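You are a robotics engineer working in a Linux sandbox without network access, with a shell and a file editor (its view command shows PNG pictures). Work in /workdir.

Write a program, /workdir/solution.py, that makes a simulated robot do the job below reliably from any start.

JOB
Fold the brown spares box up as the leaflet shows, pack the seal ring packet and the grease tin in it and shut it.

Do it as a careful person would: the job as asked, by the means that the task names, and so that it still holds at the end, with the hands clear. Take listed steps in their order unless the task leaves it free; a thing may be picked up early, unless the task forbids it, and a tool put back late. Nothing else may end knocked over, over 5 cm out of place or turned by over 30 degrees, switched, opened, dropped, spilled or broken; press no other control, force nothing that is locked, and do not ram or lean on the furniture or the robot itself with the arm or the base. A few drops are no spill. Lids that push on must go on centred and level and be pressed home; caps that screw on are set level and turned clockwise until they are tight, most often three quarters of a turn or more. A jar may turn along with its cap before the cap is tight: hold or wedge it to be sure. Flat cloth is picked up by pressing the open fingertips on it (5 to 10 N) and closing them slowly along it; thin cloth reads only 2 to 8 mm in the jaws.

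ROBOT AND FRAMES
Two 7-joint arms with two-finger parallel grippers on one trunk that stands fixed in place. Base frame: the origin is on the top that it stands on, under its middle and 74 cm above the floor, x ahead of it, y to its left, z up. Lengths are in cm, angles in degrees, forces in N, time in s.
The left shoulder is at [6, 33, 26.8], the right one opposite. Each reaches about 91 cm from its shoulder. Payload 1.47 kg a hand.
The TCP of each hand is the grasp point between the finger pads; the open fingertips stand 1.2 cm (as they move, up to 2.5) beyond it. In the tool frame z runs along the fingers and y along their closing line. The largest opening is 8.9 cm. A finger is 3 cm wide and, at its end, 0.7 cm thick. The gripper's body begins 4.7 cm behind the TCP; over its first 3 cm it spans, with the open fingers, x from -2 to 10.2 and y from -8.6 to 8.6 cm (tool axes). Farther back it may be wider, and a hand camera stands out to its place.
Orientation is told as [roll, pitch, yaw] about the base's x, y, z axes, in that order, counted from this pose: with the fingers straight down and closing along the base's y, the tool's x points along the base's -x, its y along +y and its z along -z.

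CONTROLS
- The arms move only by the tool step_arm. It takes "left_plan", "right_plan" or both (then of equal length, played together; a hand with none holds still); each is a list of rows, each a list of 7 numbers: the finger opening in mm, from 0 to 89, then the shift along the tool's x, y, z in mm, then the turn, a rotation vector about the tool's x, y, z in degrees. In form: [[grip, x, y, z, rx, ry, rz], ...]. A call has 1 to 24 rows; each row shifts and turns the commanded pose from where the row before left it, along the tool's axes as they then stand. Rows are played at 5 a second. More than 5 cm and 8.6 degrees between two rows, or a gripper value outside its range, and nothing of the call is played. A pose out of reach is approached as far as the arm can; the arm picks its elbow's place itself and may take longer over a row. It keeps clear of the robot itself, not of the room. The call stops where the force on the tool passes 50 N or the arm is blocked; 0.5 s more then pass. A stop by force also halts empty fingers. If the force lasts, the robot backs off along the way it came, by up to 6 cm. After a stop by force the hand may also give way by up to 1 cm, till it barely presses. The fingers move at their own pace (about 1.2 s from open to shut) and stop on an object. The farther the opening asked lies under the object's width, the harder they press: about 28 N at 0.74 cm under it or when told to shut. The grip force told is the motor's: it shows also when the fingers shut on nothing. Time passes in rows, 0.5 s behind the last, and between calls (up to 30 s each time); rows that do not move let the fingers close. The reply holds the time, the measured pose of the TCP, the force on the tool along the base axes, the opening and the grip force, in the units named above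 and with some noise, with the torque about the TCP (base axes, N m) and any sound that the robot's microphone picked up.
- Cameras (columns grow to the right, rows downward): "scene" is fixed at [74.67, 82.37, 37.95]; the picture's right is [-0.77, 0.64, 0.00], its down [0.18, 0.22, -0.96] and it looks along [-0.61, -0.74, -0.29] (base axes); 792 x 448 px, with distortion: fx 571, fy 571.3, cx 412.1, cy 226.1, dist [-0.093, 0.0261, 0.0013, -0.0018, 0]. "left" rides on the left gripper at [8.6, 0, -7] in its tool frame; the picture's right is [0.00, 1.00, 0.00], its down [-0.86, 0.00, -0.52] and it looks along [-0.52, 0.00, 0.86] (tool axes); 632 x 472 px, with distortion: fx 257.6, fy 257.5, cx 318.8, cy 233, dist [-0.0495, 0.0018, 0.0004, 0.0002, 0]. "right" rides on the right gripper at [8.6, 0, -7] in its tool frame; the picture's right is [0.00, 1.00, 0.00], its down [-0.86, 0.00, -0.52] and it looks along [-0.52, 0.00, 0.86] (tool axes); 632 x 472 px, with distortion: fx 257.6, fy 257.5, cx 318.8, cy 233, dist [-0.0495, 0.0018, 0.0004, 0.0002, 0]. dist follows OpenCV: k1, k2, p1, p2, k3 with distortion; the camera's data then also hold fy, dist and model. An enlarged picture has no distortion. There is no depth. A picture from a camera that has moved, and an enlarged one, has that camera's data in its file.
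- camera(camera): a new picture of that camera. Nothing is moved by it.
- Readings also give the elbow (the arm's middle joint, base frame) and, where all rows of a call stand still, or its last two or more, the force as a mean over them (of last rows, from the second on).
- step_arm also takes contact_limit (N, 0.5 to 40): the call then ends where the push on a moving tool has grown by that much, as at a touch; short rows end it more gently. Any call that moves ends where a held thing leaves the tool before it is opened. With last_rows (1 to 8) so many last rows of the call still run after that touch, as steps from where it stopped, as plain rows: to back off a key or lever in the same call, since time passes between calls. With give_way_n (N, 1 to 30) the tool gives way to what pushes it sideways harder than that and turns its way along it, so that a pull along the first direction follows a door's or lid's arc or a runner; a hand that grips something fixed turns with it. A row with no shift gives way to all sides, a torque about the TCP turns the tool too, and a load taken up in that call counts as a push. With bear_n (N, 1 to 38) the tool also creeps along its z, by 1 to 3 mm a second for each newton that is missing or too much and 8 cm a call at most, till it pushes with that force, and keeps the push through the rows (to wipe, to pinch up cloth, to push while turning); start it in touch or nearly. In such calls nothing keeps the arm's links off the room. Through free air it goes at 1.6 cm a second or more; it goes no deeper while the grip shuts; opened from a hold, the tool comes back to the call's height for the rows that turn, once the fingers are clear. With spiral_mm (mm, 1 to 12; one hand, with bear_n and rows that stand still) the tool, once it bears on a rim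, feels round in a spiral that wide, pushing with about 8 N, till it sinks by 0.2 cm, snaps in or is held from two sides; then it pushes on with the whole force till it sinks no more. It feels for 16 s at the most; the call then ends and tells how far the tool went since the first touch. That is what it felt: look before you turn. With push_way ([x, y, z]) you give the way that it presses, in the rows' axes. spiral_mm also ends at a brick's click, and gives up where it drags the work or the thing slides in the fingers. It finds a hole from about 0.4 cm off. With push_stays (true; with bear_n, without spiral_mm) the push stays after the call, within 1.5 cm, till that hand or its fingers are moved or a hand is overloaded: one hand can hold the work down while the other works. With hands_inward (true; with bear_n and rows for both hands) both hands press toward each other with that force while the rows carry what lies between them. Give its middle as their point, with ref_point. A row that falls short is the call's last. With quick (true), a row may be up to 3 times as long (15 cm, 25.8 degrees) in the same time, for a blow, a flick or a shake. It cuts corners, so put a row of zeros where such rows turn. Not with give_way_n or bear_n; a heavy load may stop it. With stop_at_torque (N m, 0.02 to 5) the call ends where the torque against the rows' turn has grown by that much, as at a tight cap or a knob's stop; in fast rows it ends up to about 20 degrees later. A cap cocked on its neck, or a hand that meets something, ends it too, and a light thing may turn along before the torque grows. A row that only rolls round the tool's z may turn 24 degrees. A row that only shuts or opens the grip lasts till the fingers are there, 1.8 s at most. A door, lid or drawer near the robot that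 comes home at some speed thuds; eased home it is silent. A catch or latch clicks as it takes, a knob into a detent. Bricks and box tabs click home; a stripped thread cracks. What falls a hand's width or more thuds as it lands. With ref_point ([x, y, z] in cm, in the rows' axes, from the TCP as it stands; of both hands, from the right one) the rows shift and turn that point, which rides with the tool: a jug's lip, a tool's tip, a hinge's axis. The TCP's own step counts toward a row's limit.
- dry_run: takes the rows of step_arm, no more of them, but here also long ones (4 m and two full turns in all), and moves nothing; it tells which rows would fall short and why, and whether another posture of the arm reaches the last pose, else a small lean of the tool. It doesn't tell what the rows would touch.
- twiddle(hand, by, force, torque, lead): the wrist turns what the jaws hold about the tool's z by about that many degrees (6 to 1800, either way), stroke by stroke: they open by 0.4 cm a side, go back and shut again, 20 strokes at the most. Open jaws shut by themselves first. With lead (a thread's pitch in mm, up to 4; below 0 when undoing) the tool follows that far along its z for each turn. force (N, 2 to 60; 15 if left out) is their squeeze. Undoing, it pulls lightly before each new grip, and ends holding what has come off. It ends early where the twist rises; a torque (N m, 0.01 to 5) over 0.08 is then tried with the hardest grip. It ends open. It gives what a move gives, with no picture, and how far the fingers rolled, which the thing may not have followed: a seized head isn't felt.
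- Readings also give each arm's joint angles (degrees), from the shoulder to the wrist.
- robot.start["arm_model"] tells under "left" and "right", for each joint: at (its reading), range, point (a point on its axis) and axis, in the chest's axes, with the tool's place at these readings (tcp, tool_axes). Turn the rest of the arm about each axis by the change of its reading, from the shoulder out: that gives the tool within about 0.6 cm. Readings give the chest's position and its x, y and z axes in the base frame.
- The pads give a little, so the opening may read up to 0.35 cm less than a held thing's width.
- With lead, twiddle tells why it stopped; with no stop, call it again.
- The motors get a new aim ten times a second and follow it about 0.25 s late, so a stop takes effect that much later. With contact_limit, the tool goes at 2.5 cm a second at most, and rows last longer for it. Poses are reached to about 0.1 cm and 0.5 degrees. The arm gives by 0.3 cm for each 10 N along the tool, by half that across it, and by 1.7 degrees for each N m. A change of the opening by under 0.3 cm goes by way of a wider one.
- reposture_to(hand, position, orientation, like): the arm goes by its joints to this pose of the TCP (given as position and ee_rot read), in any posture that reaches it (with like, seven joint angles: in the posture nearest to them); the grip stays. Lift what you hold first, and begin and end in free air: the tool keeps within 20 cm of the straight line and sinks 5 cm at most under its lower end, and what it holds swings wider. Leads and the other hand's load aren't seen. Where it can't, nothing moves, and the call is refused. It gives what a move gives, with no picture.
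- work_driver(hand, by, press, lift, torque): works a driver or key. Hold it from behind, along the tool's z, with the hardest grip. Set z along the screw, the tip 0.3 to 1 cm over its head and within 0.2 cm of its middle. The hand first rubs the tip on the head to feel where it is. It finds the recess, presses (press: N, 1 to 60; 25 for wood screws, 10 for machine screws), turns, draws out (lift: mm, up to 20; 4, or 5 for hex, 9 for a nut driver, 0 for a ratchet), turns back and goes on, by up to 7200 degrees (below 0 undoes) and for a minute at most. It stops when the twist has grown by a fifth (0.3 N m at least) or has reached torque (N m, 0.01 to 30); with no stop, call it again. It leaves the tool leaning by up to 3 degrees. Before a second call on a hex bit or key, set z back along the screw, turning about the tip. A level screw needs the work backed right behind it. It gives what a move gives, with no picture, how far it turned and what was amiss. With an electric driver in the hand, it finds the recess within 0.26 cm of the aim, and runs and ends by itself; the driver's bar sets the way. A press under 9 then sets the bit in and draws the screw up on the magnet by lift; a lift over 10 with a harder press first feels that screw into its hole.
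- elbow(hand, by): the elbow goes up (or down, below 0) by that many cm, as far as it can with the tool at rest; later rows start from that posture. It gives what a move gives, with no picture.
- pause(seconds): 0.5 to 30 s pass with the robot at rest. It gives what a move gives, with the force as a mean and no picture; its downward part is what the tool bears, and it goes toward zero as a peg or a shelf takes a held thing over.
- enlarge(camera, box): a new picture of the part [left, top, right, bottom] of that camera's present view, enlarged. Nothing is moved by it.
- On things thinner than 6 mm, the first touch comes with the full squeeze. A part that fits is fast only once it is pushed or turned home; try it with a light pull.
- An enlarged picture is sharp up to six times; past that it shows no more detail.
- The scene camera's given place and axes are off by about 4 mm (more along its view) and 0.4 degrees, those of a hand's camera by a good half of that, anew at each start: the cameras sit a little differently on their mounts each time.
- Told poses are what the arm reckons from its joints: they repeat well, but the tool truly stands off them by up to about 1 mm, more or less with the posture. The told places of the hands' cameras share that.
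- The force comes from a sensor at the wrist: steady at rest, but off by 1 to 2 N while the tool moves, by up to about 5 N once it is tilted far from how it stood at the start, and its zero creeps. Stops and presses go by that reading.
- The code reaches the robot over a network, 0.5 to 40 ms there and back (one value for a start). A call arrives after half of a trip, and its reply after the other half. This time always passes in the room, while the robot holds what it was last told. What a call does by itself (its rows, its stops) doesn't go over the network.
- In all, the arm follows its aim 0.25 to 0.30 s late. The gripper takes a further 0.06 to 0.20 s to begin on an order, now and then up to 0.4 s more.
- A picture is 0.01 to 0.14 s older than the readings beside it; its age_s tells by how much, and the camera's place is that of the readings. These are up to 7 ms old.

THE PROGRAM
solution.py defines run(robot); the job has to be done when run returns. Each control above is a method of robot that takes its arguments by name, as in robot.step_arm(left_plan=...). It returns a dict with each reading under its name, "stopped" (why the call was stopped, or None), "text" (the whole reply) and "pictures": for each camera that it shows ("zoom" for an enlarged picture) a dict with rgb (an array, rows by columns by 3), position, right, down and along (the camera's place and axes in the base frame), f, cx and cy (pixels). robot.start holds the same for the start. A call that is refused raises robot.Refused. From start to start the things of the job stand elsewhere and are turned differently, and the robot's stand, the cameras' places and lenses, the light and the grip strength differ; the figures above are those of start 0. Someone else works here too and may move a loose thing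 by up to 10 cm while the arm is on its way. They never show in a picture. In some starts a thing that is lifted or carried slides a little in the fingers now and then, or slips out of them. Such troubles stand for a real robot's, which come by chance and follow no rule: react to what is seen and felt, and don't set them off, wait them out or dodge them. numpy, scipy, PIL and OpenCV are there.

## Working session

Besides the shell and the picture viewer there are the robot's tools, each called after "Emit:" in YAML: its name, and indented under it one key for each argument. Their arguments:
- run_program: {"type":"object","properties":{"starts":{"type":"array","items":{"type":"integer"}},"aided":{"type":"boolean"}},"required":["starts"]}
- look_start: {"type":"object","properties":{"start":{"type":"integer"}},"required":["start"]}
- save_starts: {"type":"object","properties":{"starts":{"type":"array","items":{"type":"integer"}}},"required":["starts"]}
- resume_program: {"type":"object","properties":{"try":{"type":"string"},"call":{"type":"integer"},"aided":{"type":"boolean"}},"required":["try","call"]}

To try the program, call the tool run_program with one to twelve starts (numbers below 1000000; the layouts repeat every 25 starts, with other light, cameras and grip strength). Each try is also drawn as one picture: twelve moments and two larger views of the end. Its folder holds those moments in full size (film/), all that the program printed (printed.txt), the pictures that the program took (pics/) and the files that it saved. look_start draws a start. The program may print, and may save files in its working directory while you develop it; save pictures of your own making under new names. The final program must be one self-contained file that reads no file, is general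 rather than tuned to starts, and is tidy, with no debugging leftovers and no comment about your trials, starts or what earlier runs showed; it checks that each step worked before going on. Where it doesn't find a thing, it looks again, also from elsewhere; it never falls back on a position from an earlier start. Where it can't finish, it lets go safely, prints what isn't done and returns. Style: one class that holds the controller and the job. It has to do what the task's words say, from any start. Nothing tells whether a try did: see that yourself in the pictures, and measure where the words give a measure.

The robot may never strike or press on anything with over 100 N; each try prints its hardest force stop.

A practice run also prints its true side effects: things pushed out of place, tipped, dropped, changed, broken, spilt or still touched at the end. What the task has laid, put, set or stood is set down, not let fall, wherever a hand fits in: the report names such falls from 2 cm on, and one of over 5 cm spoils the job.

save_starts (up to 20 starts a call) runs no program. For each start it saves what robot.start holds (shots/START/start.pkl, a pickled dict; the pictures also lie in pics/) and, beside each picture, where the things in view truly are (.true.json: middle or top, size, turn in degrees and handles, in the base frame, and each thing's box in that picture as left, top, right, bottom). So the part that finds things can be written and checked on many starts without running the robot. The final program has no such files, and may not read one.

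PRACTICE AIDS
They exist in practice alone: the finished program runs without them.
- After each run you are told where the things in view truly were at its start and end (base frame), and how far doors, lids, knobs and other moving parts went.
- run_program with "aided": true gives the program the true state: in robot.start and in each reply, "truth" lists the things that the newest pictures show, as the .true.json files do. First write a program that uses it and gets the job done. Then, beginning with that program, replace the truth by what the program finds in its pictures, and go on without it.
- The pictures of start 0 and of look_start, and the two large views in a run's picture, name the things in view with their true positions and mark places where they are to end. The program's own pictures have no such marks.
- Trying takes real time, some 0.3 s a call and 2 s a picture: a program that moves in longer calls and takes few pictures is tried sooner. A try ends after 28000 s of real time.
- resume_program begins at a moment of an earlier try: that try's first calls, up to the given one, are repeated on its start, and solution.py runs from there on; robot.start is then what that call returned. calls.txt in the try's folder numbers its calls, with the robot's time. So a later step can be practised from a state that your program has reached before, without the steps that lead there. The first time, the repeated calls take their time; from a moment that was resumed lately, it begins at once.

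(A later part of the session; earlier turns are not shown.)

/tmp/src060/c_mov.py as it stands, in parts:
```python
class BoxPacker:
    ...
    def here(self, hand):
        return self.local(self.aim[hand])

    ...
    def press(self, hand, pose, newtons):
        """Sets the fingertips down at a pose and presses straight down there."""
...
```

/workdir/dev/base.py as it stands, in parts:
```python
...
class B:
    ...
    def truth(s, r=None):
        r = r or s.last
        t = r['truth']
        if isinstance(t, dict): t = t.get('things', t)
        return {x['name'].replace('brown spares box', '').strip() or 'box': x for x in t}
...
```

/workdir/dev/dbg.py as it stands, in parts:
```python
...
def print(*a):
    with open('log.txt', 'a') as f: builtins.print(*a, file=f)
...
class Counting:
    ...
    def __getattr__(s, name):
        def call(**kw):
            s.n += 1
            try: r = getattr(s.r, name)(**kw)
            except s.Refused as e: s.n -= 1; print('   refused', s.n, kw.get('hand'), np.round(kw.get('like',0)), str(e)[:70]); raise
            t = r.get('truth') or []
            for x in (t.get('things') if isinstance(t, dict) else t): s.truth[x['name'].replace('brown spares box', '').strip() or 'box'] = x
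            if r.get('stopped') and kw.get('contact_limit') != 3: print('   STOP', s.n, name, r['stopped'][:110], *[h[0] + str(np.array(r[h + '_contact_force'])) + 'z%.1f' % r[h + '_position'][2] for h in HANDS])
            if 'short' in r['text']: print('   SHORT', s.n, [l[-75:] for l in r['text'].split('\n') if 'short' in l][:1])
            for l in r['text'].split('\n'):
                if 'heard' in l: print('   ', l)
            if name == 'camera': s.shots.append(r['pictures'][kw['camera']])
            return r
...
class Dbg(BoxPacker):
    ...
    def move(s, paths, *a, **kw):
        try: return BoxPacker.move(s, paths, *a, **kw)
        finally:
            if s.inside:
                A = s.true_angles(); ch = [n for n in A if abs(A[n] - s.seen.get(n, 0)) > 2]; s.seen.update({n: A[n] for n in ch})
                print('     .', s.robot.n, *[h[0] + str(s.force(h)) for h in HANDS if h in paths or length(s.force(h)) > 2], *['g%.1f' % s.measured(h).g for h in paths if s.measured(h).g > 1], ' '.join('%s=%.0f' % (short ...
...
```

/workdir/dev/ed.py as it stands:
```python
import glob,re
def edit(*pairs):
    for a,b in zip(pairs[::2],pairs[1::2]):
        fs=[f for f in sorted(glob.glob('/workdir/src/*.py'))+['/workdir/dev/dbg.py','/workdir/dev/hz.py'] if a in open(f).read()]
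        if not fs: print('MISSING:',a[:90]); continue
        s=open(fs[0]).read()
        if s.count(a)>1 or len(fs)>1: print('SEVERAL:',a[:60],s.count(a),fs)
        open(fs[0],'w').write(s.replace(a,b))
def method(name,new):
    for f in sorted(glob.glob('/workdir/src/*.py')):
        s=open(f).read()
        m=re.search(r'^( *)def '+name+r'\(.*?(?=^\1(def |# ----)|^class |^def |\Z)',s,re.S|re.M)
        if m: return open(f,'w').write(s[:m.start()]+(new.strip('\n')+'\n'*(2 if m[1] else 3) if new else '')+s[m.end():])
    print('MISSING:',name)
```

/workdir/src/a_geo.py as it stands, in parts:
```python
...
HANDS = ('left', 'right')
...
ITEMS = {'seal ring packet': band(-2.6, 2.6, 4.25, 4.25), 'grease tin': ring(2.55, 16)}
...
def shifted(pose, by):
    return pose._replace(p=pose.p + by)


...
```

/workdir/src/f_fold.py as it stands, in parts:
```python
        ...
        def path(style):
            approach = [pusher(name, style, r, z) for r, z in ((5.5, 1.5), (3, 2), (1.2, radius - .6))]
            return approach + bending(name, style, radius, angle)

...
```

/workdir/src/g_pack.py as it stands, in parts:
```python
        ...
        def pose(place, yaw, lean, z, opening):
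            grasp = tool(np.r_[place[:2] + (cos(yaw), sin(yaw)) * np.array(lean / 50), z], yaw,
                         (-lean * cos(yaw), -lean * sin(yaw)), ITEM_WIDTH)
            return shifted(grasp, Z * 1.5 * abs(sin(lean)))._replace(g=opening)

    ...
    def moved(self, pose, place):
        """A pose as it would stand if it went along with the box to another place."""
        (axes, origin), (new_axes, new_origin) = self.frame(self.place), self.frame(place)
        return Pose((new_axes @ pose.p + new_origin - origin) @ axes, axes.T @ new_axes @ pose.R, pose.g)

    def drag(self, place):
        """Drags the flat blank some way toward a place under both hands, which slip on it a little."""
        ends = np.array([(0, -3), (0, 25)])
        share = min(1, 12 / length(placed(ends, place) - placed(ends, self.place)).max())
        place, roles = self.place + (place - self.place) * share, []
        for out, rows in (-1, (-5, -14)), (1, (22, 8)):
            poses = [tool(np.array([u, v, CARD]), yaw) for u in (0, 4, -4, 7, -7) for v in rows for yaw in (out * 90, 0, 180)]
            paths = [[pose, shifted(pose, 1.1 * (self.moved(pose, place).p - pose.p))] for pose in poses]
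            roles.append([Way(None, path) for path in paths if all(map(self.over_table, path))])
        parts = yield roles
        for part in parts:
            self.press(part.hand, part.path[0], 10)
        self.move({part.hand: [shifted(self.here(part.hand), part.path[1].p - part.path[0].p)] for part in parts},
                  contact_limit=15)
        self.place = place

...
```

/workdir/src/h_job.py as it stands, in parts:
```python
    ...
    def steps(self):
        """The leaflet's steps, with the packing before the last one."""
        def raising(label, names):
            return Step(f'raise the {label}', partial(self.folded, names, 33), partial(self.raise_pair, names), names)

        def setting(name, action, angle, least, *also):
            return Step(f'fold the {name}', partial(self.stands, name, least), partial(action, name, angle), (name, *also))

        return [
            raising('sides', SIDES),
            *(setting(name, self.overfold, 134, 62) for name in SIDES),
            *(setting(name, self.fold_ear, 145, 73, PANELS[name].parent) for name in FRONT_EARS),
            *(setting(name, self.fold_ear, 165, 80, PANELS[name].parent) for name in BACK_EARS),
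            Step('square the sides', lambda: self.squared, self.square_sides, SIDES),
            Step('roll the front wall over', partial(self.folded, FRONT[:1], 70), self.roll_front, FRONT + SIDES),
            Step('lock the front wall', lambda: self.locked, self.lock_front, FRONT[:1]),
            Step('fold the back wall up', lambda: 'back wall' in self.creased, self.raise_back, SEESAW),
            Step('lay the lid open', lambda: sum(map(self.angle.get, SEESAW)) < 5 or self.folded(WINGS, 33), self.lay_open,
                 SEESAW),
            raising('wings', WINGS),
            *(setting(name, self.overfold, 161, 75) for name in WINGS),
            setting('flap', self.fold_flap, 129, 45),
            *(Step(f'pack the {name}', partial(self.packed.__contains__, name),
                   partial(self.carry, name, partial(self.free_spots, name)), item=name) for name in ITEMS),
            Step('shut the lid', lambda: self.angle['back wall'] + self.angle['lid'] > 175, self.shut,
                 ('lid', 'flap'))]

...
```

```bash
cd /workdir; cut -c1-330 runs/064_start1/log.txt | head -50
```

```text
RAISE THE SIDES
  room -9.0 ->  [24.5 -3.   0. ] 2.4 3s
MOVE THE BOX
  room 2.8 [('r', None), ('l', None)]
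[('right', array([ 0. , -5. ,  2.7]), np.float64(-7.016709298534876e-15), array([ 8.7, -8.7,  0. ])), ('left', array([ 0. , 22. ,  2.7]), np.float64(89.99999999999999), array([ 2.4, -9.4,  0. ]))] [22.7  1.6 -5.8]
pressed [array([-1.3, -3.3,  9.6]), array([-1. , -0.9,  5. ])] 236.8
1 8 0.4 None [array([-3.6,  1.9,  7.9]), array([-0.3,  1.8,  5.5])] [ 2.  -5.5  6. ] 242.2
1 8 0.4 None [array([-3.4,  0.9,  8.7]), array([-0.8,  1.4,  5. ])] [ 2.6 -7.1  7.8] 244.2
pressed [array([-3.3,  1.7,  6.6]), array([-1.3,  1.1,  9.3])] 245.9
-1 8 0.4 None [array([ 1.6, -2.7,  7.7]), array([ 0.6, -1.5,  5.1])] [-0.6  6.1 -3.5] 251.3
-1 8 0.4 None [array([ 2. , -1.1,  4.8]), array([ 0.4, -1.9,  5.3])] [-0.8  7.9 -4.2] 253.3
pressed [array([ 1.3, -1.6,  4.8]), array([ 0.8, -1.5,  4.9])] 255.0
1 5 0.4 None [array([-1.7,  0. ,  4.3]), array([-0.8,  2.4,  4.3])] [ 1.5 -4.9  4.7] 260.4
1 5 0.4 None [array([-2.9,  0.7,  6.4]), array([-0.5,  1.8,  4. ])] [ 2.  -6.3  6.5] 262.4
pressed [array([-2.7, -1.1, 12.2]), array([-2.8,  1.9, 12.3])] 264.1
   STOP 157 step_arm stopped in row 19 (right hand): the force on the tool passed its limit at 50 N (the readings are from after th l[-1.6 -0.3  2.3]z2.7 r[-0.5  0.6  2.3]z2.7
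-1 12 0.4 stopped in row 19 (right hand): the force on the tool passed its limit at 50 N (the readings are from after the stop); the commanded pose is now the measured one [array([-0.9,  1.2,  2.2]), array([-1.4, -0.8,  2.1])] [-0.3  4.7 -2.4] 268.3
   STOP 158 step_arm stopped in row 2 (right hand): the force on the tool passed its limit at 50 N (the readings are from after the l[0.2 0.1 0.3]z2.8 r[-0.1 -0.5  0.2]z2.7
-1 12 0.4 stopped in row 2 (right hand): the force on the tool passed its limit at 50 N (the readings are from after the stop); the commanded pose is now the measured one [array([-0.2,  0.2,  0.1]), array([0.2, 0.2, 0.1])] [-0.1  6.4 -2.9] 269.3
pressed [array([-0.5, -3.5,  9.2]), array([-1.6,  0.2,  8.2])] 271.0
1 8 0.2 None [array([-2.9,  0. ,  9. ]), array([-1.6,  3.7,  8.4])] [ 0.9 -2.6  3.5] 276.4
1 8 0.2 None [array([-2.7,  2. ,  6.9]), array([-0.8,  2.9,  8.4])] [ 1.9 -5.5  7.5] 281.8
1 8 0.2 None [array([-3.4,  1.7,  6.2]), array([-1.5,  2.3,  8.3])] [ 2.3 -7.3  9.8] 285.1
pressed [array([-3.5,  1.8,  7.2]), array([-0.9,  1.7,  8.4])] 286.9
-1 8 0.8 None [array([ 2.5, -2.9,  7.8]), array([ 0.6, -2.7,  8.2])] [-1.3  7.7 -6.9] 290.7
pressed [array([ 2.6, -5.1, 14. ]), array([-2.5, -3.7, 17.1])] 292.4
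1 15 0.4 None [array([-5.3,  0.6, 18.1]), array([-0.5,  7.1, 11.7])] [ 1.9 -5.7  8.6] 297.9
1 15 0.4 None [array([-6.2,  3. , 15.5]), array([-1.2,  4.3, 12.7])] [ 2.4 -7.6 10.9] 299.9
t: 299.9
left_position: [25.29, 20.64, 2.73]
left_ee_rot: [0.0, 0.3, -109.3]
left_contact_force: [0.3, 4.5, 12.9]
left_torque: [0.09, 0.0, 0.06]
left_opening: 0.0
left_grip_force: 21.7
left_joint angles: [145.3, -24.4, -97.8, 153.0, 131.5, -33.5, -19.2]
left_elbow: [19.4, 36.01, 53.2]
right_position: [23.79, -6.24, 2.72]
right_ee_rot: [-0.7, -0.2, 161.1]
right_contact_force: [-4.8, 4.1, 15.6]
right_torque: [0.23, 0.03, 0.1]
right_opening: 0.0
right_grip_force: 21.5
right_joint angles: [31.0, -1.9, 25.8, 160.0, 3.3, 21.1, 72.7]
right_elbow: [8.11, -29.1, 56.19]
left joints allow a turn about th
END t300 real 126 cpu 6
```

```bash
cd /workdir; python3 - <<'EOF'
exec(open('dev/ed.py').read())
edit("1.1 * (self.moved(pose, place).p - pose.p)","1.25 * (self.moved(pose, place).p - pose.p)",
"""        for part in parts:
            self.press(part.hand, part.path[0], 10)
        self.move({part.hand: [shifted(self.here(part.hand), part.path[1].p - part.path[0].p)] for part in parts},
                  contact_limit=15)
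""","""        self.move({part.hand: [shifted(part.path[0], Z * .1)] for part in parts})
        self.move({part.hand: [self.here(part.hand)] * 6 + [shifted(part.path[1], Z * .1)] for part in parts}, .8, bear_n=7)
""")
EOF
bash dev/s 063_start9 "ROLL THE FRONT" 1 40 | cut -c1-200; bash dev/s 063_start5 "ROLL THE FRONT" 1 40 | cut -c1-200
```

```text
ROLL THE FRONT WALL OVER
  room 0.1 -> [21.5 6. 180.] 2.6 4s
ROLL THE FRONT WALL OVER
  room 1.3 [(l, (5, 0, 0)), (r)]
586 r[-0.1 0.2 -0.1] g32.0 [0. 0.1 -0.1]
587 r[0.1 0.4 -0.2] g2.9 fS=90 [-0. 0. 0.5]
588 l[-0.2 -0.1 0.] r[-0. 0.3 -0.6] g2.9 BW=-5 fS=85 B=5 [-0. 0. 0.5]
589 l[-0.3 -3.1 -0.1] r[0.2 3. 0.] [-0. -0.2 0.3]
590 l[-0.3 -5.8 -0.2] r[0. 5.5 -0.5] [-0. -0.3 0.3]
591 l[0.7 -1.2 -0.3] r[-0.7 1.7 -0.1] g2.9 FW=86 WT=7 IW=6 BW=0 fS=90 fFE=89 nFE=88 B=0 [-0. 0. 0.5]
592 l[4. -1.3 7.6] r[-2.7 2.8 -0.8] FW=91 WT=64 IW=25 fFE=97 nS=85 nFE=103 [-0.3 -0.2 1.6]
593 l[1. -0. 8.1] r[-0.2 0.2 0.] g42.1 WT=66 fS=87 fFE=93 [-0.5 -0.1 2.2]
594 l[0.8 0.3 7.5] r[0.1 -0. -0.4] WT=68 IW=21 [-0.5 -0.1 2.2]
595 l[0.8 0.3 7.4] r[0.2 -0.1 -0.4] [-0.5 -0.1 2.2]
596 l[1. 0.2 7.2] r[-1.3 2.3 15.2] [-0.5 -0.1 2.2]
597 l[1. 0.3 7.2] r[-1.5 2.4 15.2] [-0.5 -0.1 2.2]
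598 l[1. 0.4 7.2] r[0.2 1.1 15.1] [-0.5 -0.1 2.2]
599 l[-0.3 2.4 3.4] r[0.3 0.8 15.3] g61.2 FW=82 WT=76 fFE=89 nFE=91 [-0.5 -0.1 2.2]
600 l[-0. 2.8 4.7] r[0.4 0.7 15.2] g55.4 WT=79 IW=36 nS=89 [-0.5 -0.1 2.2]
601 l[1.2 1.7 3.6] r[0. 0.6 15.1] g47.2 FW=84 IW=47 fS=89 [-0.5 -0.1 2.2]
602 l[0.9 4.1 2.4] r[0.3 0.8 15.2] g40.0 WT=82 IW=50 [-0.5 -0.1 2.2]
603 l[-0.4 1.3 3.4] r[-0.1 0.6 15.2] g35.3 FW=88 WT=87 IW=58 [-0.5 -0.1 2.2]
604 l[-0.3 1.7 2.4] r[0.1 0.9 15.2] g35.3 WT=92 IW=66 [-0.5 -0.1 2.2]
605 l[0.8 3.2 -0.1] r[0.4 -1.7 14.1] g21.6 WT=82 IW=85 [-0.3 -0.1 1.6]
606 l[2. 1. 2.4] r[0. -1.7 14.] g9.7 FW=90 WT=72 IW=108 [-0.3 -0.1 1.6]
607 l[2.4 0.4 2.9] r[-0.1 -1.6 13.9] g9.7 [-0.3 -0.1 1.6]
  #617 t991 [22.9 -2.9 170.1] err [-0.1 -0.1 0.5] FW=90/90 WT=90/73 IW=90/106 fS=88/88 fFE=90/90 nS=89/88 nFE=90/90
```

```bash
cd /workdir; bash dev/s 063_start9 "ROLL THE FRONT" 1 400 >/dev/null; bash dev/l 063_start9 v | awk '/#883/{f=1} f' | cut -c1-170 | head -60; bash dev/l 063_start9 | grep -n "^  #" | tail -14 | cut -c1-170
```

```text
  #883 t1388 [22.1 6. 180.] err [-0.1 -0.1 0.] 
  room 2.1 [(l, (5, 0, 0)), (r)]
     . 896 r[0. 0. 0.] g31.5 [0.1 0.1 0.]
     . 897 r[-0.2 0. 0.2] g2.7 fS=90 [-0.1 0.1 0.]
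     . 898 l[0.1 -0. -0.3] r[-0. -0.1 -0.2] g2.7 BW=-5 fS=84 B=5 [0. 0.1 0.]
     . 899 l[0.2 -1.9 -0.4] [0. -0. 0.]
     . 900 l[-0.2 -6. -0.2] r[0.3 5.9 0.1] [0. -0.4 0.6]
     . 901 l[-0.4 -1.2 -0.1] r[-0.1 1.4 -0.2] g2.7 FW=85 WT=9 IW=6 BW=0 fS=90 fFE=89 nFE=88 B=0 [-0.1 0.1 0.]
     . 902 l[9.4 -2.1 20.4] r[-4.1 4.6 0.5] FW=91 WT=28 IW=63 fFE=101 nFE=95 [-0.5 -0.4 2.3]
     . 903 l[7.6 -0.5 19.6] r[-0.2 0. 0.1] g44.7 WT=32 IW=59 fFE=94 [-0.5 -0.4 2.3]
     . 904 l[6.5 0.5 17.8] r[-0.3 0. 0.] WT=36 fFE=90 [-0.6 -0.4 2.3]
     . 905 l[6.6 0.6 17.4] r[-0. -0.1 0.1] [-0.6 -0.4 2.3]
     . 906 l[6.5 0.7 16.8] r[-1.4 1.2 9.5] fS=87 [-0.6 -0.4 2.3]
     . 907 l[6.4 0.8 16.8] r[-2. 1.8 13.3] [-0.6 -0.4 2.3]
     . 908 l[6.6 0.7 16.7] r[-2.4 2.3 16.6] WT=38 [-0.6 -0.4 2.3]
     . 909 l[6.6 1.3 16.4] r[-1.5 1.1 16.5] [-0.6 -0.4 2.3]
     . 910 l[-0.2 2.3 3.2] r[-1.4 1.1 16.4] g60.9 FW=85 IW=63 fS=81 nFE=88 [-0.6 -0.4 2.3]
     . 911 l[-0.9 1.4 2.5] r[-1.5 1. 16.7] g55.2 FW=88 WT=36 IW=87 [-0.6 -0.4 2.3]
     . 912 l[1.4 0.7 5.9] r[-1.6 0.9 16.4] g47.7 IW=92 [-0.6 -0.4 2.3]
     . 913 l[1.1 2.5 8.1] r[-1.5 0.8 16.3] g39.6 IW=99 fS=84 [-0.6 -0.4 2.3]
     . 914 l[0.5 5. 3.2] r[-1.5 0.9 16.3] g35.7 IW=106 [-0.6 -0.4 2.3]
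     . 915 l[0.7 5.8 2.4] r[-1.5 0.9 16.3] g36.0 WT=41 IW=111 [-0.6 -0.4 2.3]
     . 916 l[0.2 2.1 -0.3] r[-0.8 -1.8 14.5] g23.7 WT=45 IW=117 fS=87 [-0.6 0.1 2.3]
     . 917 l[3.1 -2.1 -0.6] r[-0.7 -1.7 14.7] g9.9 FW=91 WT=56 IW=123 [-0.6 0.1 2.3]
     . 918 l[0.8 -2.5 -0.5] r[-0.7 -1.2 14.9] g9.9 WT=58 [-0.6 0. 2.3]
  #928 t1463 [21.1 7. 180.1] err [-0. -0.2 0.1] FW=49/52 WT=56/31 IW=90/70
ROLL THE FRONT WALL OVER
  room 1.9 [(l, (5, 0, 0)), (r)]
     . 946 r[-0. 0.3 0.] g32.4 [0. 0.2 -0.1]
     . 947 r[-0.1 0.4 0.] g2.7 fS=90 fFE=87 [0. 0.1 -0.1]
     . 949 l[6.1 -0.2 13.9] r[-2.6 -0.6 0.1] FW=81 WT=28 IW=74 nS=81 nFE=90 [-0.2 0. 0.4]
     . 950 l[4.2 0.8 11.9] r[-0. 0.1 0.] g42.9 fS=81 [-0.3 0. 0.4]
     . 951 l[2.2 1.1 8.1] r[0.1 0.3 -0.2] IW=78 [-0.3 0. 0.4]
     . 952 l[2.4 1.4 7.1] r[-0.5 -0. 2.3] [-0.3 0. 0.4]
     . 953 l[2.4 1.2 7.] r[-1.4 1.7 12.3] [-0.3 0. 0.4]
     . 954 l[2.5 1.2 6.9] r[-1.6 1.7 12.5] [-0.3 0. 0.4]
     . 955 l[2.4 1.2 6.5] r[-1. 0.9 15.7] [-0.3 0. 0.4]
     . 956 l[-0.2 -0.1 0.4] r[-0.8 0.9 15.7] g59.7 FW=44 WT=31 IW=74 fS=77 fFE=79 nFE=82 [-0.3 0. 0.4]
     . 957 l[-0.8 -10.9 23.2] r[-0.7 0.7 15.5] g58.5 FW=37 WT=38 fS=79 fFE=72 [-0.3 0. 0.4]
Trying to roll the front wall over: an ear is in the way.
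  #968 t1545 [20.6 7. 180.9] err [-0.2 -0. 0.3] FW=41/42 WT=44/31 IW=57/70 fFE=90/75
ROLL THE FRONT WALL OVER
  room 0.3 [(l, (5, 180, 15)), (r)]
     . 977 r[-0.3 0.3 -0.1] g31.5 [0.2 0. -0.3]
     . 978 r[-0.5 0.1 0.2] g2.7 fS=90 fFE=86 [-0. 0. 0.3]
     . 980 l[5.8 1.2 10.9] r[-2.7 -0.4 -1.3] FW=79 IW=72 fFE=89 nS=82 nFE=93 [-0.2 -0.1 0.8]
     . 981 l[4.3 1.4 11.] r[-0.1 0.2 -0.1] g44.1 fS=82 [-0.2 -0.1 0.8]
     . 982 l[3.5 2.2 9.2] r[-0.1 0.2 0.] IW=75 [-0.3 -0.1 0.8]
     . 983 l[3.5 1.9 9.] r[-1. 1. 3.8] [-0.3 -0.1 0.8]
     . 984 l[3.6 2.1 8.5] r[-0.9 2.1 9.3] [-0.3 -0.1 0.8]
     . 985 l[3.6 1.9 8.2] r[-2.7 4.4 16.2] [-0.3 -0.1 0.8]
     . 986 l[3.8 2.1 8.] r[-1.1 3.5 15.4] [-0.3 -0.1 0.8]
     . 987 l[3.7 1.9 7.7] r[-2.2 0.1 11.7] [-0.3 -0.1 0.8]
     . 988 l[3.6 2. 7.5] r[-1.4 -0.1 13.6] IW=77 [-0.3 -0.1 0.8]
     . 989 l[0.1 0. -0.1] r[-1.1 -0.3 13.5] g60.0 FW=42 fS=77 fFE=80 nFE=81 [-0.3 -0.1 0.8]
     . 990 l[-6.2 -13. 26.1] r[0.5 1.3 13.8] g58.8 FW=36 WT=39 IW=74 fFE=74 [-0.3 -0.1 0.8]
Trying to roll the front wall over: an ear is in the way.
  #997 t1595 [20.1 6.9 181.8] err [-0.2 -0.1 0.] WT=62/31 IW=40/70 fFE=90/79
END t1595 real 1609 cpu 132
94:  #640 t964 [21.6 4.9 185.] err [0.1 -0.1 -0.1] fS=80/77
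97:  #659 t994 [21.6 4.9 185.2] err [0.1 -0.1 0.1] 
101:  #680 t1030 [21.6 4.9 185.2] err [0.1 -0.1 0.1] 
104:  #707 t1075 [21.7 4.9 184.2] err [0.1 -0.1 -0.3] nS=77/78
107:  #727 t1102 [21.7 4.9 184.4] err [0.1 -0.1 -0.2] 
110:  #752 t1148 [21.7 4.9 184.4] err [0.1 -0.1 -0.2] nS=73/74 nFE=84/84
113:  #783 t1210 [21.6 4.9 184.5] err [-0.1 -0. -0.1] fFE=84/83
116:  #805 t1248 [21.6 4.8 184.4] err [0. -0.1 -0.2] fS=70/70 fBE=96/93
119:  #837 t1314 [21.6 4.8 184.4] err [0. -0.1 -0.2] nBE=96/94
122:  #865 t1361 [20.8 4.8 184.4] err [-0. -0.1 -0.2] fS=76/77 nS=78/79
127:  #883 t1388 [22.1 6. 180.] err [-0.1 -0.1 0.] 
129:  #928 t1463 [21.1 7. 180.1] err [-0. -0.2 0.1] FW=49/52 WT=56/31 IW=90/70
133:  #968 t1545 [20.6 7. 180.9] err [-0.2 -0. 0.3] FW=41/42 WT=44/31 IW=57/70 fFE=90/75
137:  #997 t1595 [20.1 6.9 181.8] err [-0.2 -0.1 0.] WT=62/31 IW=40/70 fFE=90/79
```

```bash
cd /workdir; grep -n "bear_n" src/*.py; cat > dev/track.py <<'EOF'
import sys,glob,pickle,zlib,base64,re,numpy as np
for run in sys.argv[2:]:
    last=None
    for f in sorted(glob.glob(f'/workdir/runs/{run}/s*.st'),key=lambda f:int(re.findall(r's(\d+)\.st',f)[0])):
        st=pickle.loads(zlib.decompress(base64.b64decode(open(f).read())))
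        for k,v in st['truth'].items():
            if sys.argv[1] in k:
                c=np.r_[v.get('centre',v.get('top')),v.get('yaw',v.get('turn',0))]
                if last is None or abs(c-last).max()>.15: print(run,st['n'],k,np.round(c,1),np.round(st['state']['place'],1),st['state']['leaflet'])
                last=c; break
EOF
python3 dev/track.py leaf 063_start9 063_start18 063_start5
```

```text
src/g_pack.py:106:        self.move({part.hand: [self.here(part.hand)] * 6 + [shifted(part.path[1], Z * .1)] for part in parts}, .8, bear_n=7)
063_start9 16 leaflet [ 47.5  -8.3  13.3 -89. ] [ 21.  -11.9 185.9] [ 38.   -8.5 272. ]
063_start9 259 leaflet [ 49.2  -9.   13.3 -92. ] [ 23.   -4.3 180.6] [ 38.   -8.5 272. ]
063_start9 418 leaflet [ 51.8  -0.5  13.3 -85. ] [ 2.280e+01 -1.000e-01  1.812e+02] [ 38.   -8.5 272. ]
063_start9 613 leaflet [ 52.   -0.5  13.3 -86. ] [ 21.8   5.  184.9] [ 38.   -8.5 272. ]
063_start18 16 leaflet [  44.1   -8.8   13.3 -102. ] [ 14.9 -12.6 183. ] [ 34.5  -7.  258. ]
063_start18 249 leaflet [  45.3   -9.5   13.3 -103. ] [ 18.    3.2 161.7] [ 34.5  -7.  258. ]
063_start18 549 leaflet [  45.7   -9.7   13.3 -103. ] [ 19.5  12.5 144.2] [ 34.5  -7.  258. ]
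063_start18 1060 leaflet [  46.8   -9.9   13.3 -101. ] [ 28.9   5.7 173.1] [ 34.5  -7.  258. ]
063_start5 16 leaflet [ 42.9 -25.5  13.3 -99. ] [ 15.8  -1.8 185. ] [ 33.5 -24.5 262. ]
063_start5 114 leaflet [ 41.3 -29.1  13.3 -99. ] [ 16.2  -1.2 184.1] [ 33.5 -24.5 262. ]
063_start5 141 leaflet [  41.6  -29.8   13.3 -100. ] [ 16.6  -0.7 183.5] [ 33.5 -24.5 262. ]
063_start5 575 leaflet [  42.   -29.9   13.3 -100. ] [ 23.4  -2.8 168. ] [ 33.5 -24.5 262. ]
```

```bash
cd /workdir; sed -n '230,260p' runs/063_start9/calls.txt | awk '{printf "%s:%s:%s ", $1,$2,substr($4,1,4)}'; echo; sed -n '386,419p' runs/063_start9/calls.txt | awk '{printf "%s:%s:%s ", $1,$2,substr($4,1,4)}'; echo; ls runs/063_start9/pics | head -5; ls runs/063_start9/pics | wc -l; cat dev/pc; cat dev/hz.py | head -70
```

```text
230:336.7:repo 231:336.7:came 232:336.8:came 233:340.0:step 234:341.7:repo 235:342.5:repo 236:345.4:repo 237:347.1:repo 238:347.2:came 239:347.2:came 240:350.8:step 241:350.9:came 242:350.9:came 243:352.2:step 244:353.0:step 245:354.2:step 246:354.9:step 247:355.7:step 248:356.5:step 249:357.3:step 250:358.1:step 251:359.3:step 252:360.9:step 253:363.0:step 254:366.1:repo 255:370.2:repo 256:372.7:repo 257:374.4:repo 258:374.4:came 259:374.5:came 260:377.8:step 
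386:568.8:came 387:571.9:repo 388:574.2:repo 389:575.4:repo 390:575.5:came 391:575.5:came 392:580.7:step 393:585.0:repo 394:586.3:repo 395:589.0:repo 396:590.5:repo 397:590.5:came 398:590.6:came 399:594.2:step 400:594.2:came 401:594.3:came 402:595.6:step 403:596.4:step 404:597.2:step 405:598.0:step 406:598.7:step 407:599.9:step 408:600.7:step 409:602.0:step 410:603.5:step 411:605.9:step 412:609.6:repo 413:610.4:repo 414:611.7:repo 415:614.0:repo 416:616.1:repo 417:616.1:came 418:616.2:came 419:619.4:step 
000_left.json
000_left.png
000_right.json
000_right.png
000_scene.json
454
#!/usr/bin/env python3
# dev/pc run cols width call...  -> /tmp/a.png of the pictures taken by those calls
import sys,glob,re; sys.path.insert(0,'/workdir/dev'); from vis import mont
d=glob.glob('/workdir/runs/'+sys.argv[1]+'*')[0]
calls=[int(l.split()[0]) for l in open(d+'/calls.txt') if l.split()[-1]=='camera']
pics=sorted(glob.glob(d+'/pics/*.png'),key=lambda f:int(re.findall(r'(\d+)_[a-z]+\.png',f)[0]))
m=dict(zip(calls[::-1],pics[::-1])); mont([m[int(c)] for c in sys.argv[4:]],'/tmp/a.png',int(sys.argv[2]),int(sys.argv[3]))
import glob,json,pickle,sys,time,os
os.environ['OMP_NUM_THREADS']=os.environ['OPENBLAS_NUM_THREADS']='1'
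exec(''.join(open(f).read() for f in sorted(glob.glob('/workdir/src/*.py'))))
np.set_printoptions(precision=1,suppress=True,linewidth=190)
def make(k):
    T={x['name']:x for f in glob.glob('/workdir/shots/%d/pics/*.true.json'%k) for x in json.load(open(f))['things']}
    b=BoxPacker(SimpleNamespace(start=pickle.load(open('/workdir/shots/%d/start.pkl'%k,'rb'))))
    P=lambda n:np.r_[T[n]['centre'][:2],T[n]['yaw']] if n in T else np.r_[25,-30*b.mirror,0.]
    b.place=P('brown spares box'); b.mirror=np.sign(cos(b.place[2])); b.place[2]=(b.place[2]+90)%360-90
    b.items={n:P(n) for n in ITEMS}
    if 'leaflet' in T: l=P('leaflet'); b.leaflet=np.r_[placed(np.array([[0,-10.]]),l)[0],l[2]]; far=b.leaflet[0]+21
    else: b.leaflet=np.r_[b.place[0]-27,b.place[1],90]; far={1:37,2:37,4:37,10:37,20:37,22:37,23:37,6:42,7:27,15:27}.get(k,32)
    b.table=(GRID[...,0]<far)&(GRID[...,1]*b.mirror>-{15:75,20:67,2:52,6:52,10:52,24:70}.get(k,47 if far>35 else 42)); b.unknown=(GRID[...,1]*b.mirror>46)&((GRID[...,0]>28)&(far>45)|(GRID[...,0]<-5)&(GRID[...,1]>55))
    return b
AFTER={1:dict.fromkeys(SIDES,50),3:dict.fromkeys(SIDES,77),7:{**dict.fromkeys(FRONT_EARS+BACK_EARS,88),**dict.fromkeys(SIDES,72)},8:dict.fromkeys(SIDES,78),9:dict.fromkeys(SIDES+FRONT,90),13:dict.fromkeys(WINGS,48),15:dict.fromkeys(WINGS,92),16:{'flap':77}}
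def advance(b,i):
    b.angle.update(AFTER.get(i+1,{})); b.locked=i>=9
    if i==16:
        n='seal ring packet'; s=b.free_spots(n)[2]; A,o=b.frame(b.place); b.items[n]=np.r_[A[:2,:2]@s[:2]+o[:2],b.place[2]+90]; b.packed.add(n)
if __name__=='__main__':
  for k in map(int,sys.argv[1:]):
    b=make(k); out=[]; t=time.time()
    for i,s in enumerate(b.steps()):
        b.map_room([s.item]); out.append(b.plan(next(s.action()))[0]); advance(b,i)
    print('%2d'%k,' '.join('%4.1f'%x if x>-5 else '  --' for x in out),b.place,'%.0fs'%(time.time()-t),flush=True)
import zlib,base64
def load(f):
    st=pickle.loads(zlib.decompress(base64.b64decode(open(f).read())))
    b=BoxPacker(SimpleNamespace(start={**st['start'],**st['reading']})); b.__dict__.update(st['state']); b.truth=st['truth']; return b
def why(b,h,q=None,field=None):
    q=b.posture(h) if q is None else q; B=b.body(h,q); out=[]
    def near(A,C,ia=0):
        d=length(A[:,None,:3]-C[:,:3])-A[:,3:]-C[:,3]; i,j=np.unravel_index(d.argmin(),d.shape); return '%.1f(%d,%d)'%(d.min(),i+ia,j)
    f=free_around(b.room if field is None else field,B[5:,:3])-B[5:,3]
    print(h,q[0],'other',near(B[5:],b.body(OTHER[h]),5),'pole',near(B[5:],POLE_BALLS,5),'wrist',near(B[WRIST],B[UPPER_ARM],22),'hand',near(B[HAND],B[UPPER_ARM],29),'field %.1f(%d)'%(f.min(),f.argmin()+5))
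```

```bash
cd /workdir; python3 - <<'EOF'
import pickle,zlib,base64
st=pickle.loads(zlib.decompress(base64.b64decode(open('runs/063_start9/s391.st').read())))
print(st['truth']['leaflet']); print([k for k in st['truth']])
EOF
dev/pc 063_start9 4 420 390 391 397 398 400 401 417 418
```

```text
{'name': 'leaflet', 'centre': [49.2, -9.0, 13.3], 'size': [42.0, 19.3, 26.5], 'yaw': -92.0, 'tilt': 0, 'foot_top_z': [0.0, 26.5]}
['box', 'seal ring packet', 'inside', 'grease tin', 'leaflet', 'marker pen', 'left side', 'left front ear', 'left back ear', 'inner wall', 'wall top', 'front wall', 'back wall', 'left lid wing', 'lid', 'right back ear', 'right side', 'right lid wing', 'right front ear', 'lid flap', 'parts bin', 'ring binder']
```

View /tmp/a.png

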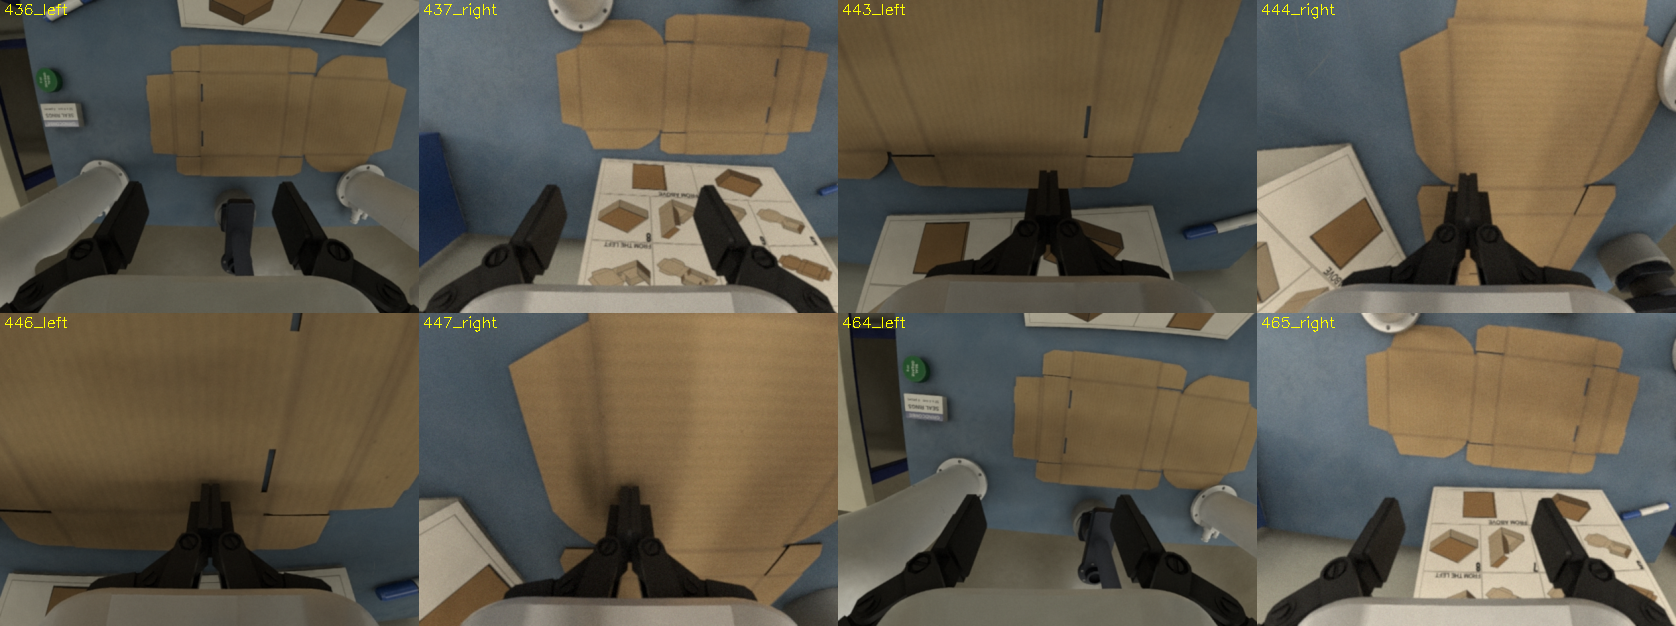

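```bash
cd /workdir; python3 - <<'EOF'
exec(open('dev/ed.py').read())
edit("""            if r.get('stopped') and kw.get('contact_limit') != 3:""",
"""            for k, x in s.truth.items():
                if 'centre' in x and 'now' not in x and k not in ('box', 'inside', *ITEMS):
                    c = np.r_[x['centre'], x.get('yaw', 0) / 5]; o = s.__dict__.setdefault('was', {}).setdefault(k, c)
                    if abs(c - o).max() > .25: print('   BUMP', s.n, k, c - o, name, kw.get('hand'), *[np.array(q[h + '_joint angles']) for h in HANDS if kw.get('hand', h) == h for q in (s.__dict__.get('last', s.start), r) if 'left_position' in q]); s.was[k] = c
            if 'left_position' in r: s.last = r
            if r.get('stopped') and kw.get('contact_limit') != 3:""",
"setting(name, self.overfold, 134, 62)","setting(name, self.overfold, 150, 68)")
EOF
grep -n "78" src/*.py | cut -c1-160; sed -i "s/touch|FORCE|BLOCK/touch|BUMP|FORCE|BLOCK/" dev/c
```

```text
src/f_fold.py:53:        self.angle.update({name: 78 if name in self.creased else 50 for name in names})
src/f_fold.py:101:        self.angle.update(dict.fromkeys(SIDES, 78))
```

```bash
cd /workdir; sed -i 's/name: 78 if/name: 86 if/; s/dict.fromkeys(SIDES, 78)/dict.fromkeys(SIDES, 86)/' src/f_fold.py; sed -i 's/SIDES,77/SIDES,86/; s/SIDES,72/SIDES,80/; s/SIDES,78/SIDES,86/' dev/hz.py; cat dev/flow.py | head -40; (python3 dev/flow.py 20 2 7 5 > /tmp/f1 &  python3 dev/flow.py 9 18 11 > /tmp/f2; wait); cut -c1-300 /tmp/f1 /tmp/f2
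```

```text
import sys; sys.path.insert(0,'/workdir/dev')
from hz import *
def fetch(b,n,act,out):
    for _ in range(3):
        b.map_room([n]); pr,parts=b.plan(next(act()))
        if b.cramped(n,pr):
            pr,parts=b.plan(next(b.draw_out(n)))
            if not parts: break
            out.append('{%s%.1f}'%(n[0],pr)); d=b.world(parts[0].path[1]).p-b.world(parts[0].path[0]).p; b.items[n]=b.items[n]+.85*d
        else: break
    return pr,parts
for k in map(int,sys.argv[1:]):
    b=make(k); b.bare=b.table&~b.unknown&(length(GRID-(45,34))>7 if b.mirror<0 else True)&~covered([placed(LEAFLET,b.leaflet)]); out=['%d@%.0f,%.0f,%.0f:'%(k,*b.place)]; t=time.time()
    for i,s in enumerate(b.steps()):
        if i!=11:
            b.map_room([s.item]); r=fetch(b,s.item,s.action,out)[0] if s.item else b.plan(next(s.action()))[0]; ok=b.well_placed(b.place,s.creases)
            if s.creases and (r<ENOUGH or not ok):
                p=b.better_place(s,r if ok else -9)
                if p is not None:
                    swept=b.swept(p)
                    for n in ITEMS:
                        if not b.clear_of(swept,n):
                            pr,parts=fetch(b,n,partial(b.carry,n,partial(b.parking,n,swept)),out); out.append('<%s%.1f>'%(n[0],pr))
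                            if parts and parts[0].style is not None: b.items[n]=b.in_base_frame(parts[0].style); out[-1]+='(%.0f,%.0f)'%tuple(b.items[n][:2])
                    b.map_room(); out.append('[%.0f,%.0f,%.0f;%.1f]'%(*p,b.plan(next((b.slide if i else b.drag)(p)))[0]))
                    ins={n:b.in_box_frame(b.items[n]) for n in b.packed}; b.place=p; b.items.update({n:b.in_base_frame(v) for n,v in ins.items()})
                    b.map_room([s.item]); r=b.plan(next(s.action()))[0]
                elif not ok: out.append('ILL')
            out.append('RSsEeBbQFLK_WGgfpth'[i]+('%.1f'%r if r<1.5 else ''))
        advance(b,i)
    print(*out,'%.0fs'%(time.time()-t),flush=True)
20@19,-10,-2: R S s [24,-6,-18;2.8] E e B b Q F L K W G g f p t h 24s
2@18,0,-6: R S [24,-3,6;2.8] s E e B b Q <s2.8>(28,-42) [24,-6,-6;2.8] F L K W G g f p {g2.7} t h 24s
7@13,16,2: <s1.2>(-9,-22) <g2.2>(22,-37) [20,-6,0;-0.9] R S s [20,-6,-12;2.8] E e B b Q [20,-6,12;2.8] F L [20,-6,0;2.8] K W G g f {s0.8} p0.6 t [20,-9,-12;2.8] h 36s
5@16,-2,185: {s2.0} <s2.8>(32,40) <g2.8>(24,42) [22,6,174;2.8] R S s E1.0 e B [24,0,162;2.8] b Q [24,6,168;2.8] F L [24,6,156;2.8] K1.4 W G1.3 g [24,12,180;2.8] f p0.7 t h1.3 35s
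9@21,-12,186: {s1.9} {s2.8} <s1.1>(32,40) <g1.5>(20,42) [22,9,180;1.8] R S s [24,6,162;2.8] E0.5 [24,6,174;2.8] e B1.3 [23,3,180;2.4] b Q F L K [24,6,168;2.8] W G g [24,12,180;2.8] f p t h 52s
18@15,-12,183: {s1.2} {s1.2} <s1.0>(32,40) <g-0.7>(20,42) [17,12,138;2.8] R S s [24,6,162;1.7] E [22,6,168;2.8] e B [21,0,168;2.8] b Q F L [23,9,168;2.8] K [17,9,168;2.8] W [22,9,162;2.8] G1.2 g [24,12,168;2.7] f p t [25,18,174;2.5] h0.5 63s
11@17,-8,183: [14,-15,156;-0.3] R1.4 {s2.5} <s2.2>(32,40) {g2.8} <g2.8>(22,42) [18,6,180;2.4] S s [22,0,168;2.0] E [23,6,168;2.7] e B1.1 [21,3,174;2.8] b Q F1.3 L [24,9,168;2.8] K [18,9,168;2.8] W1.2 [22,9,168;2.8] G0.9 g [24,15,180;2.8] f1.0 p t h 78s
```

```bash
cd /workdir; bash dev/mk
```

```text
(no output)
```

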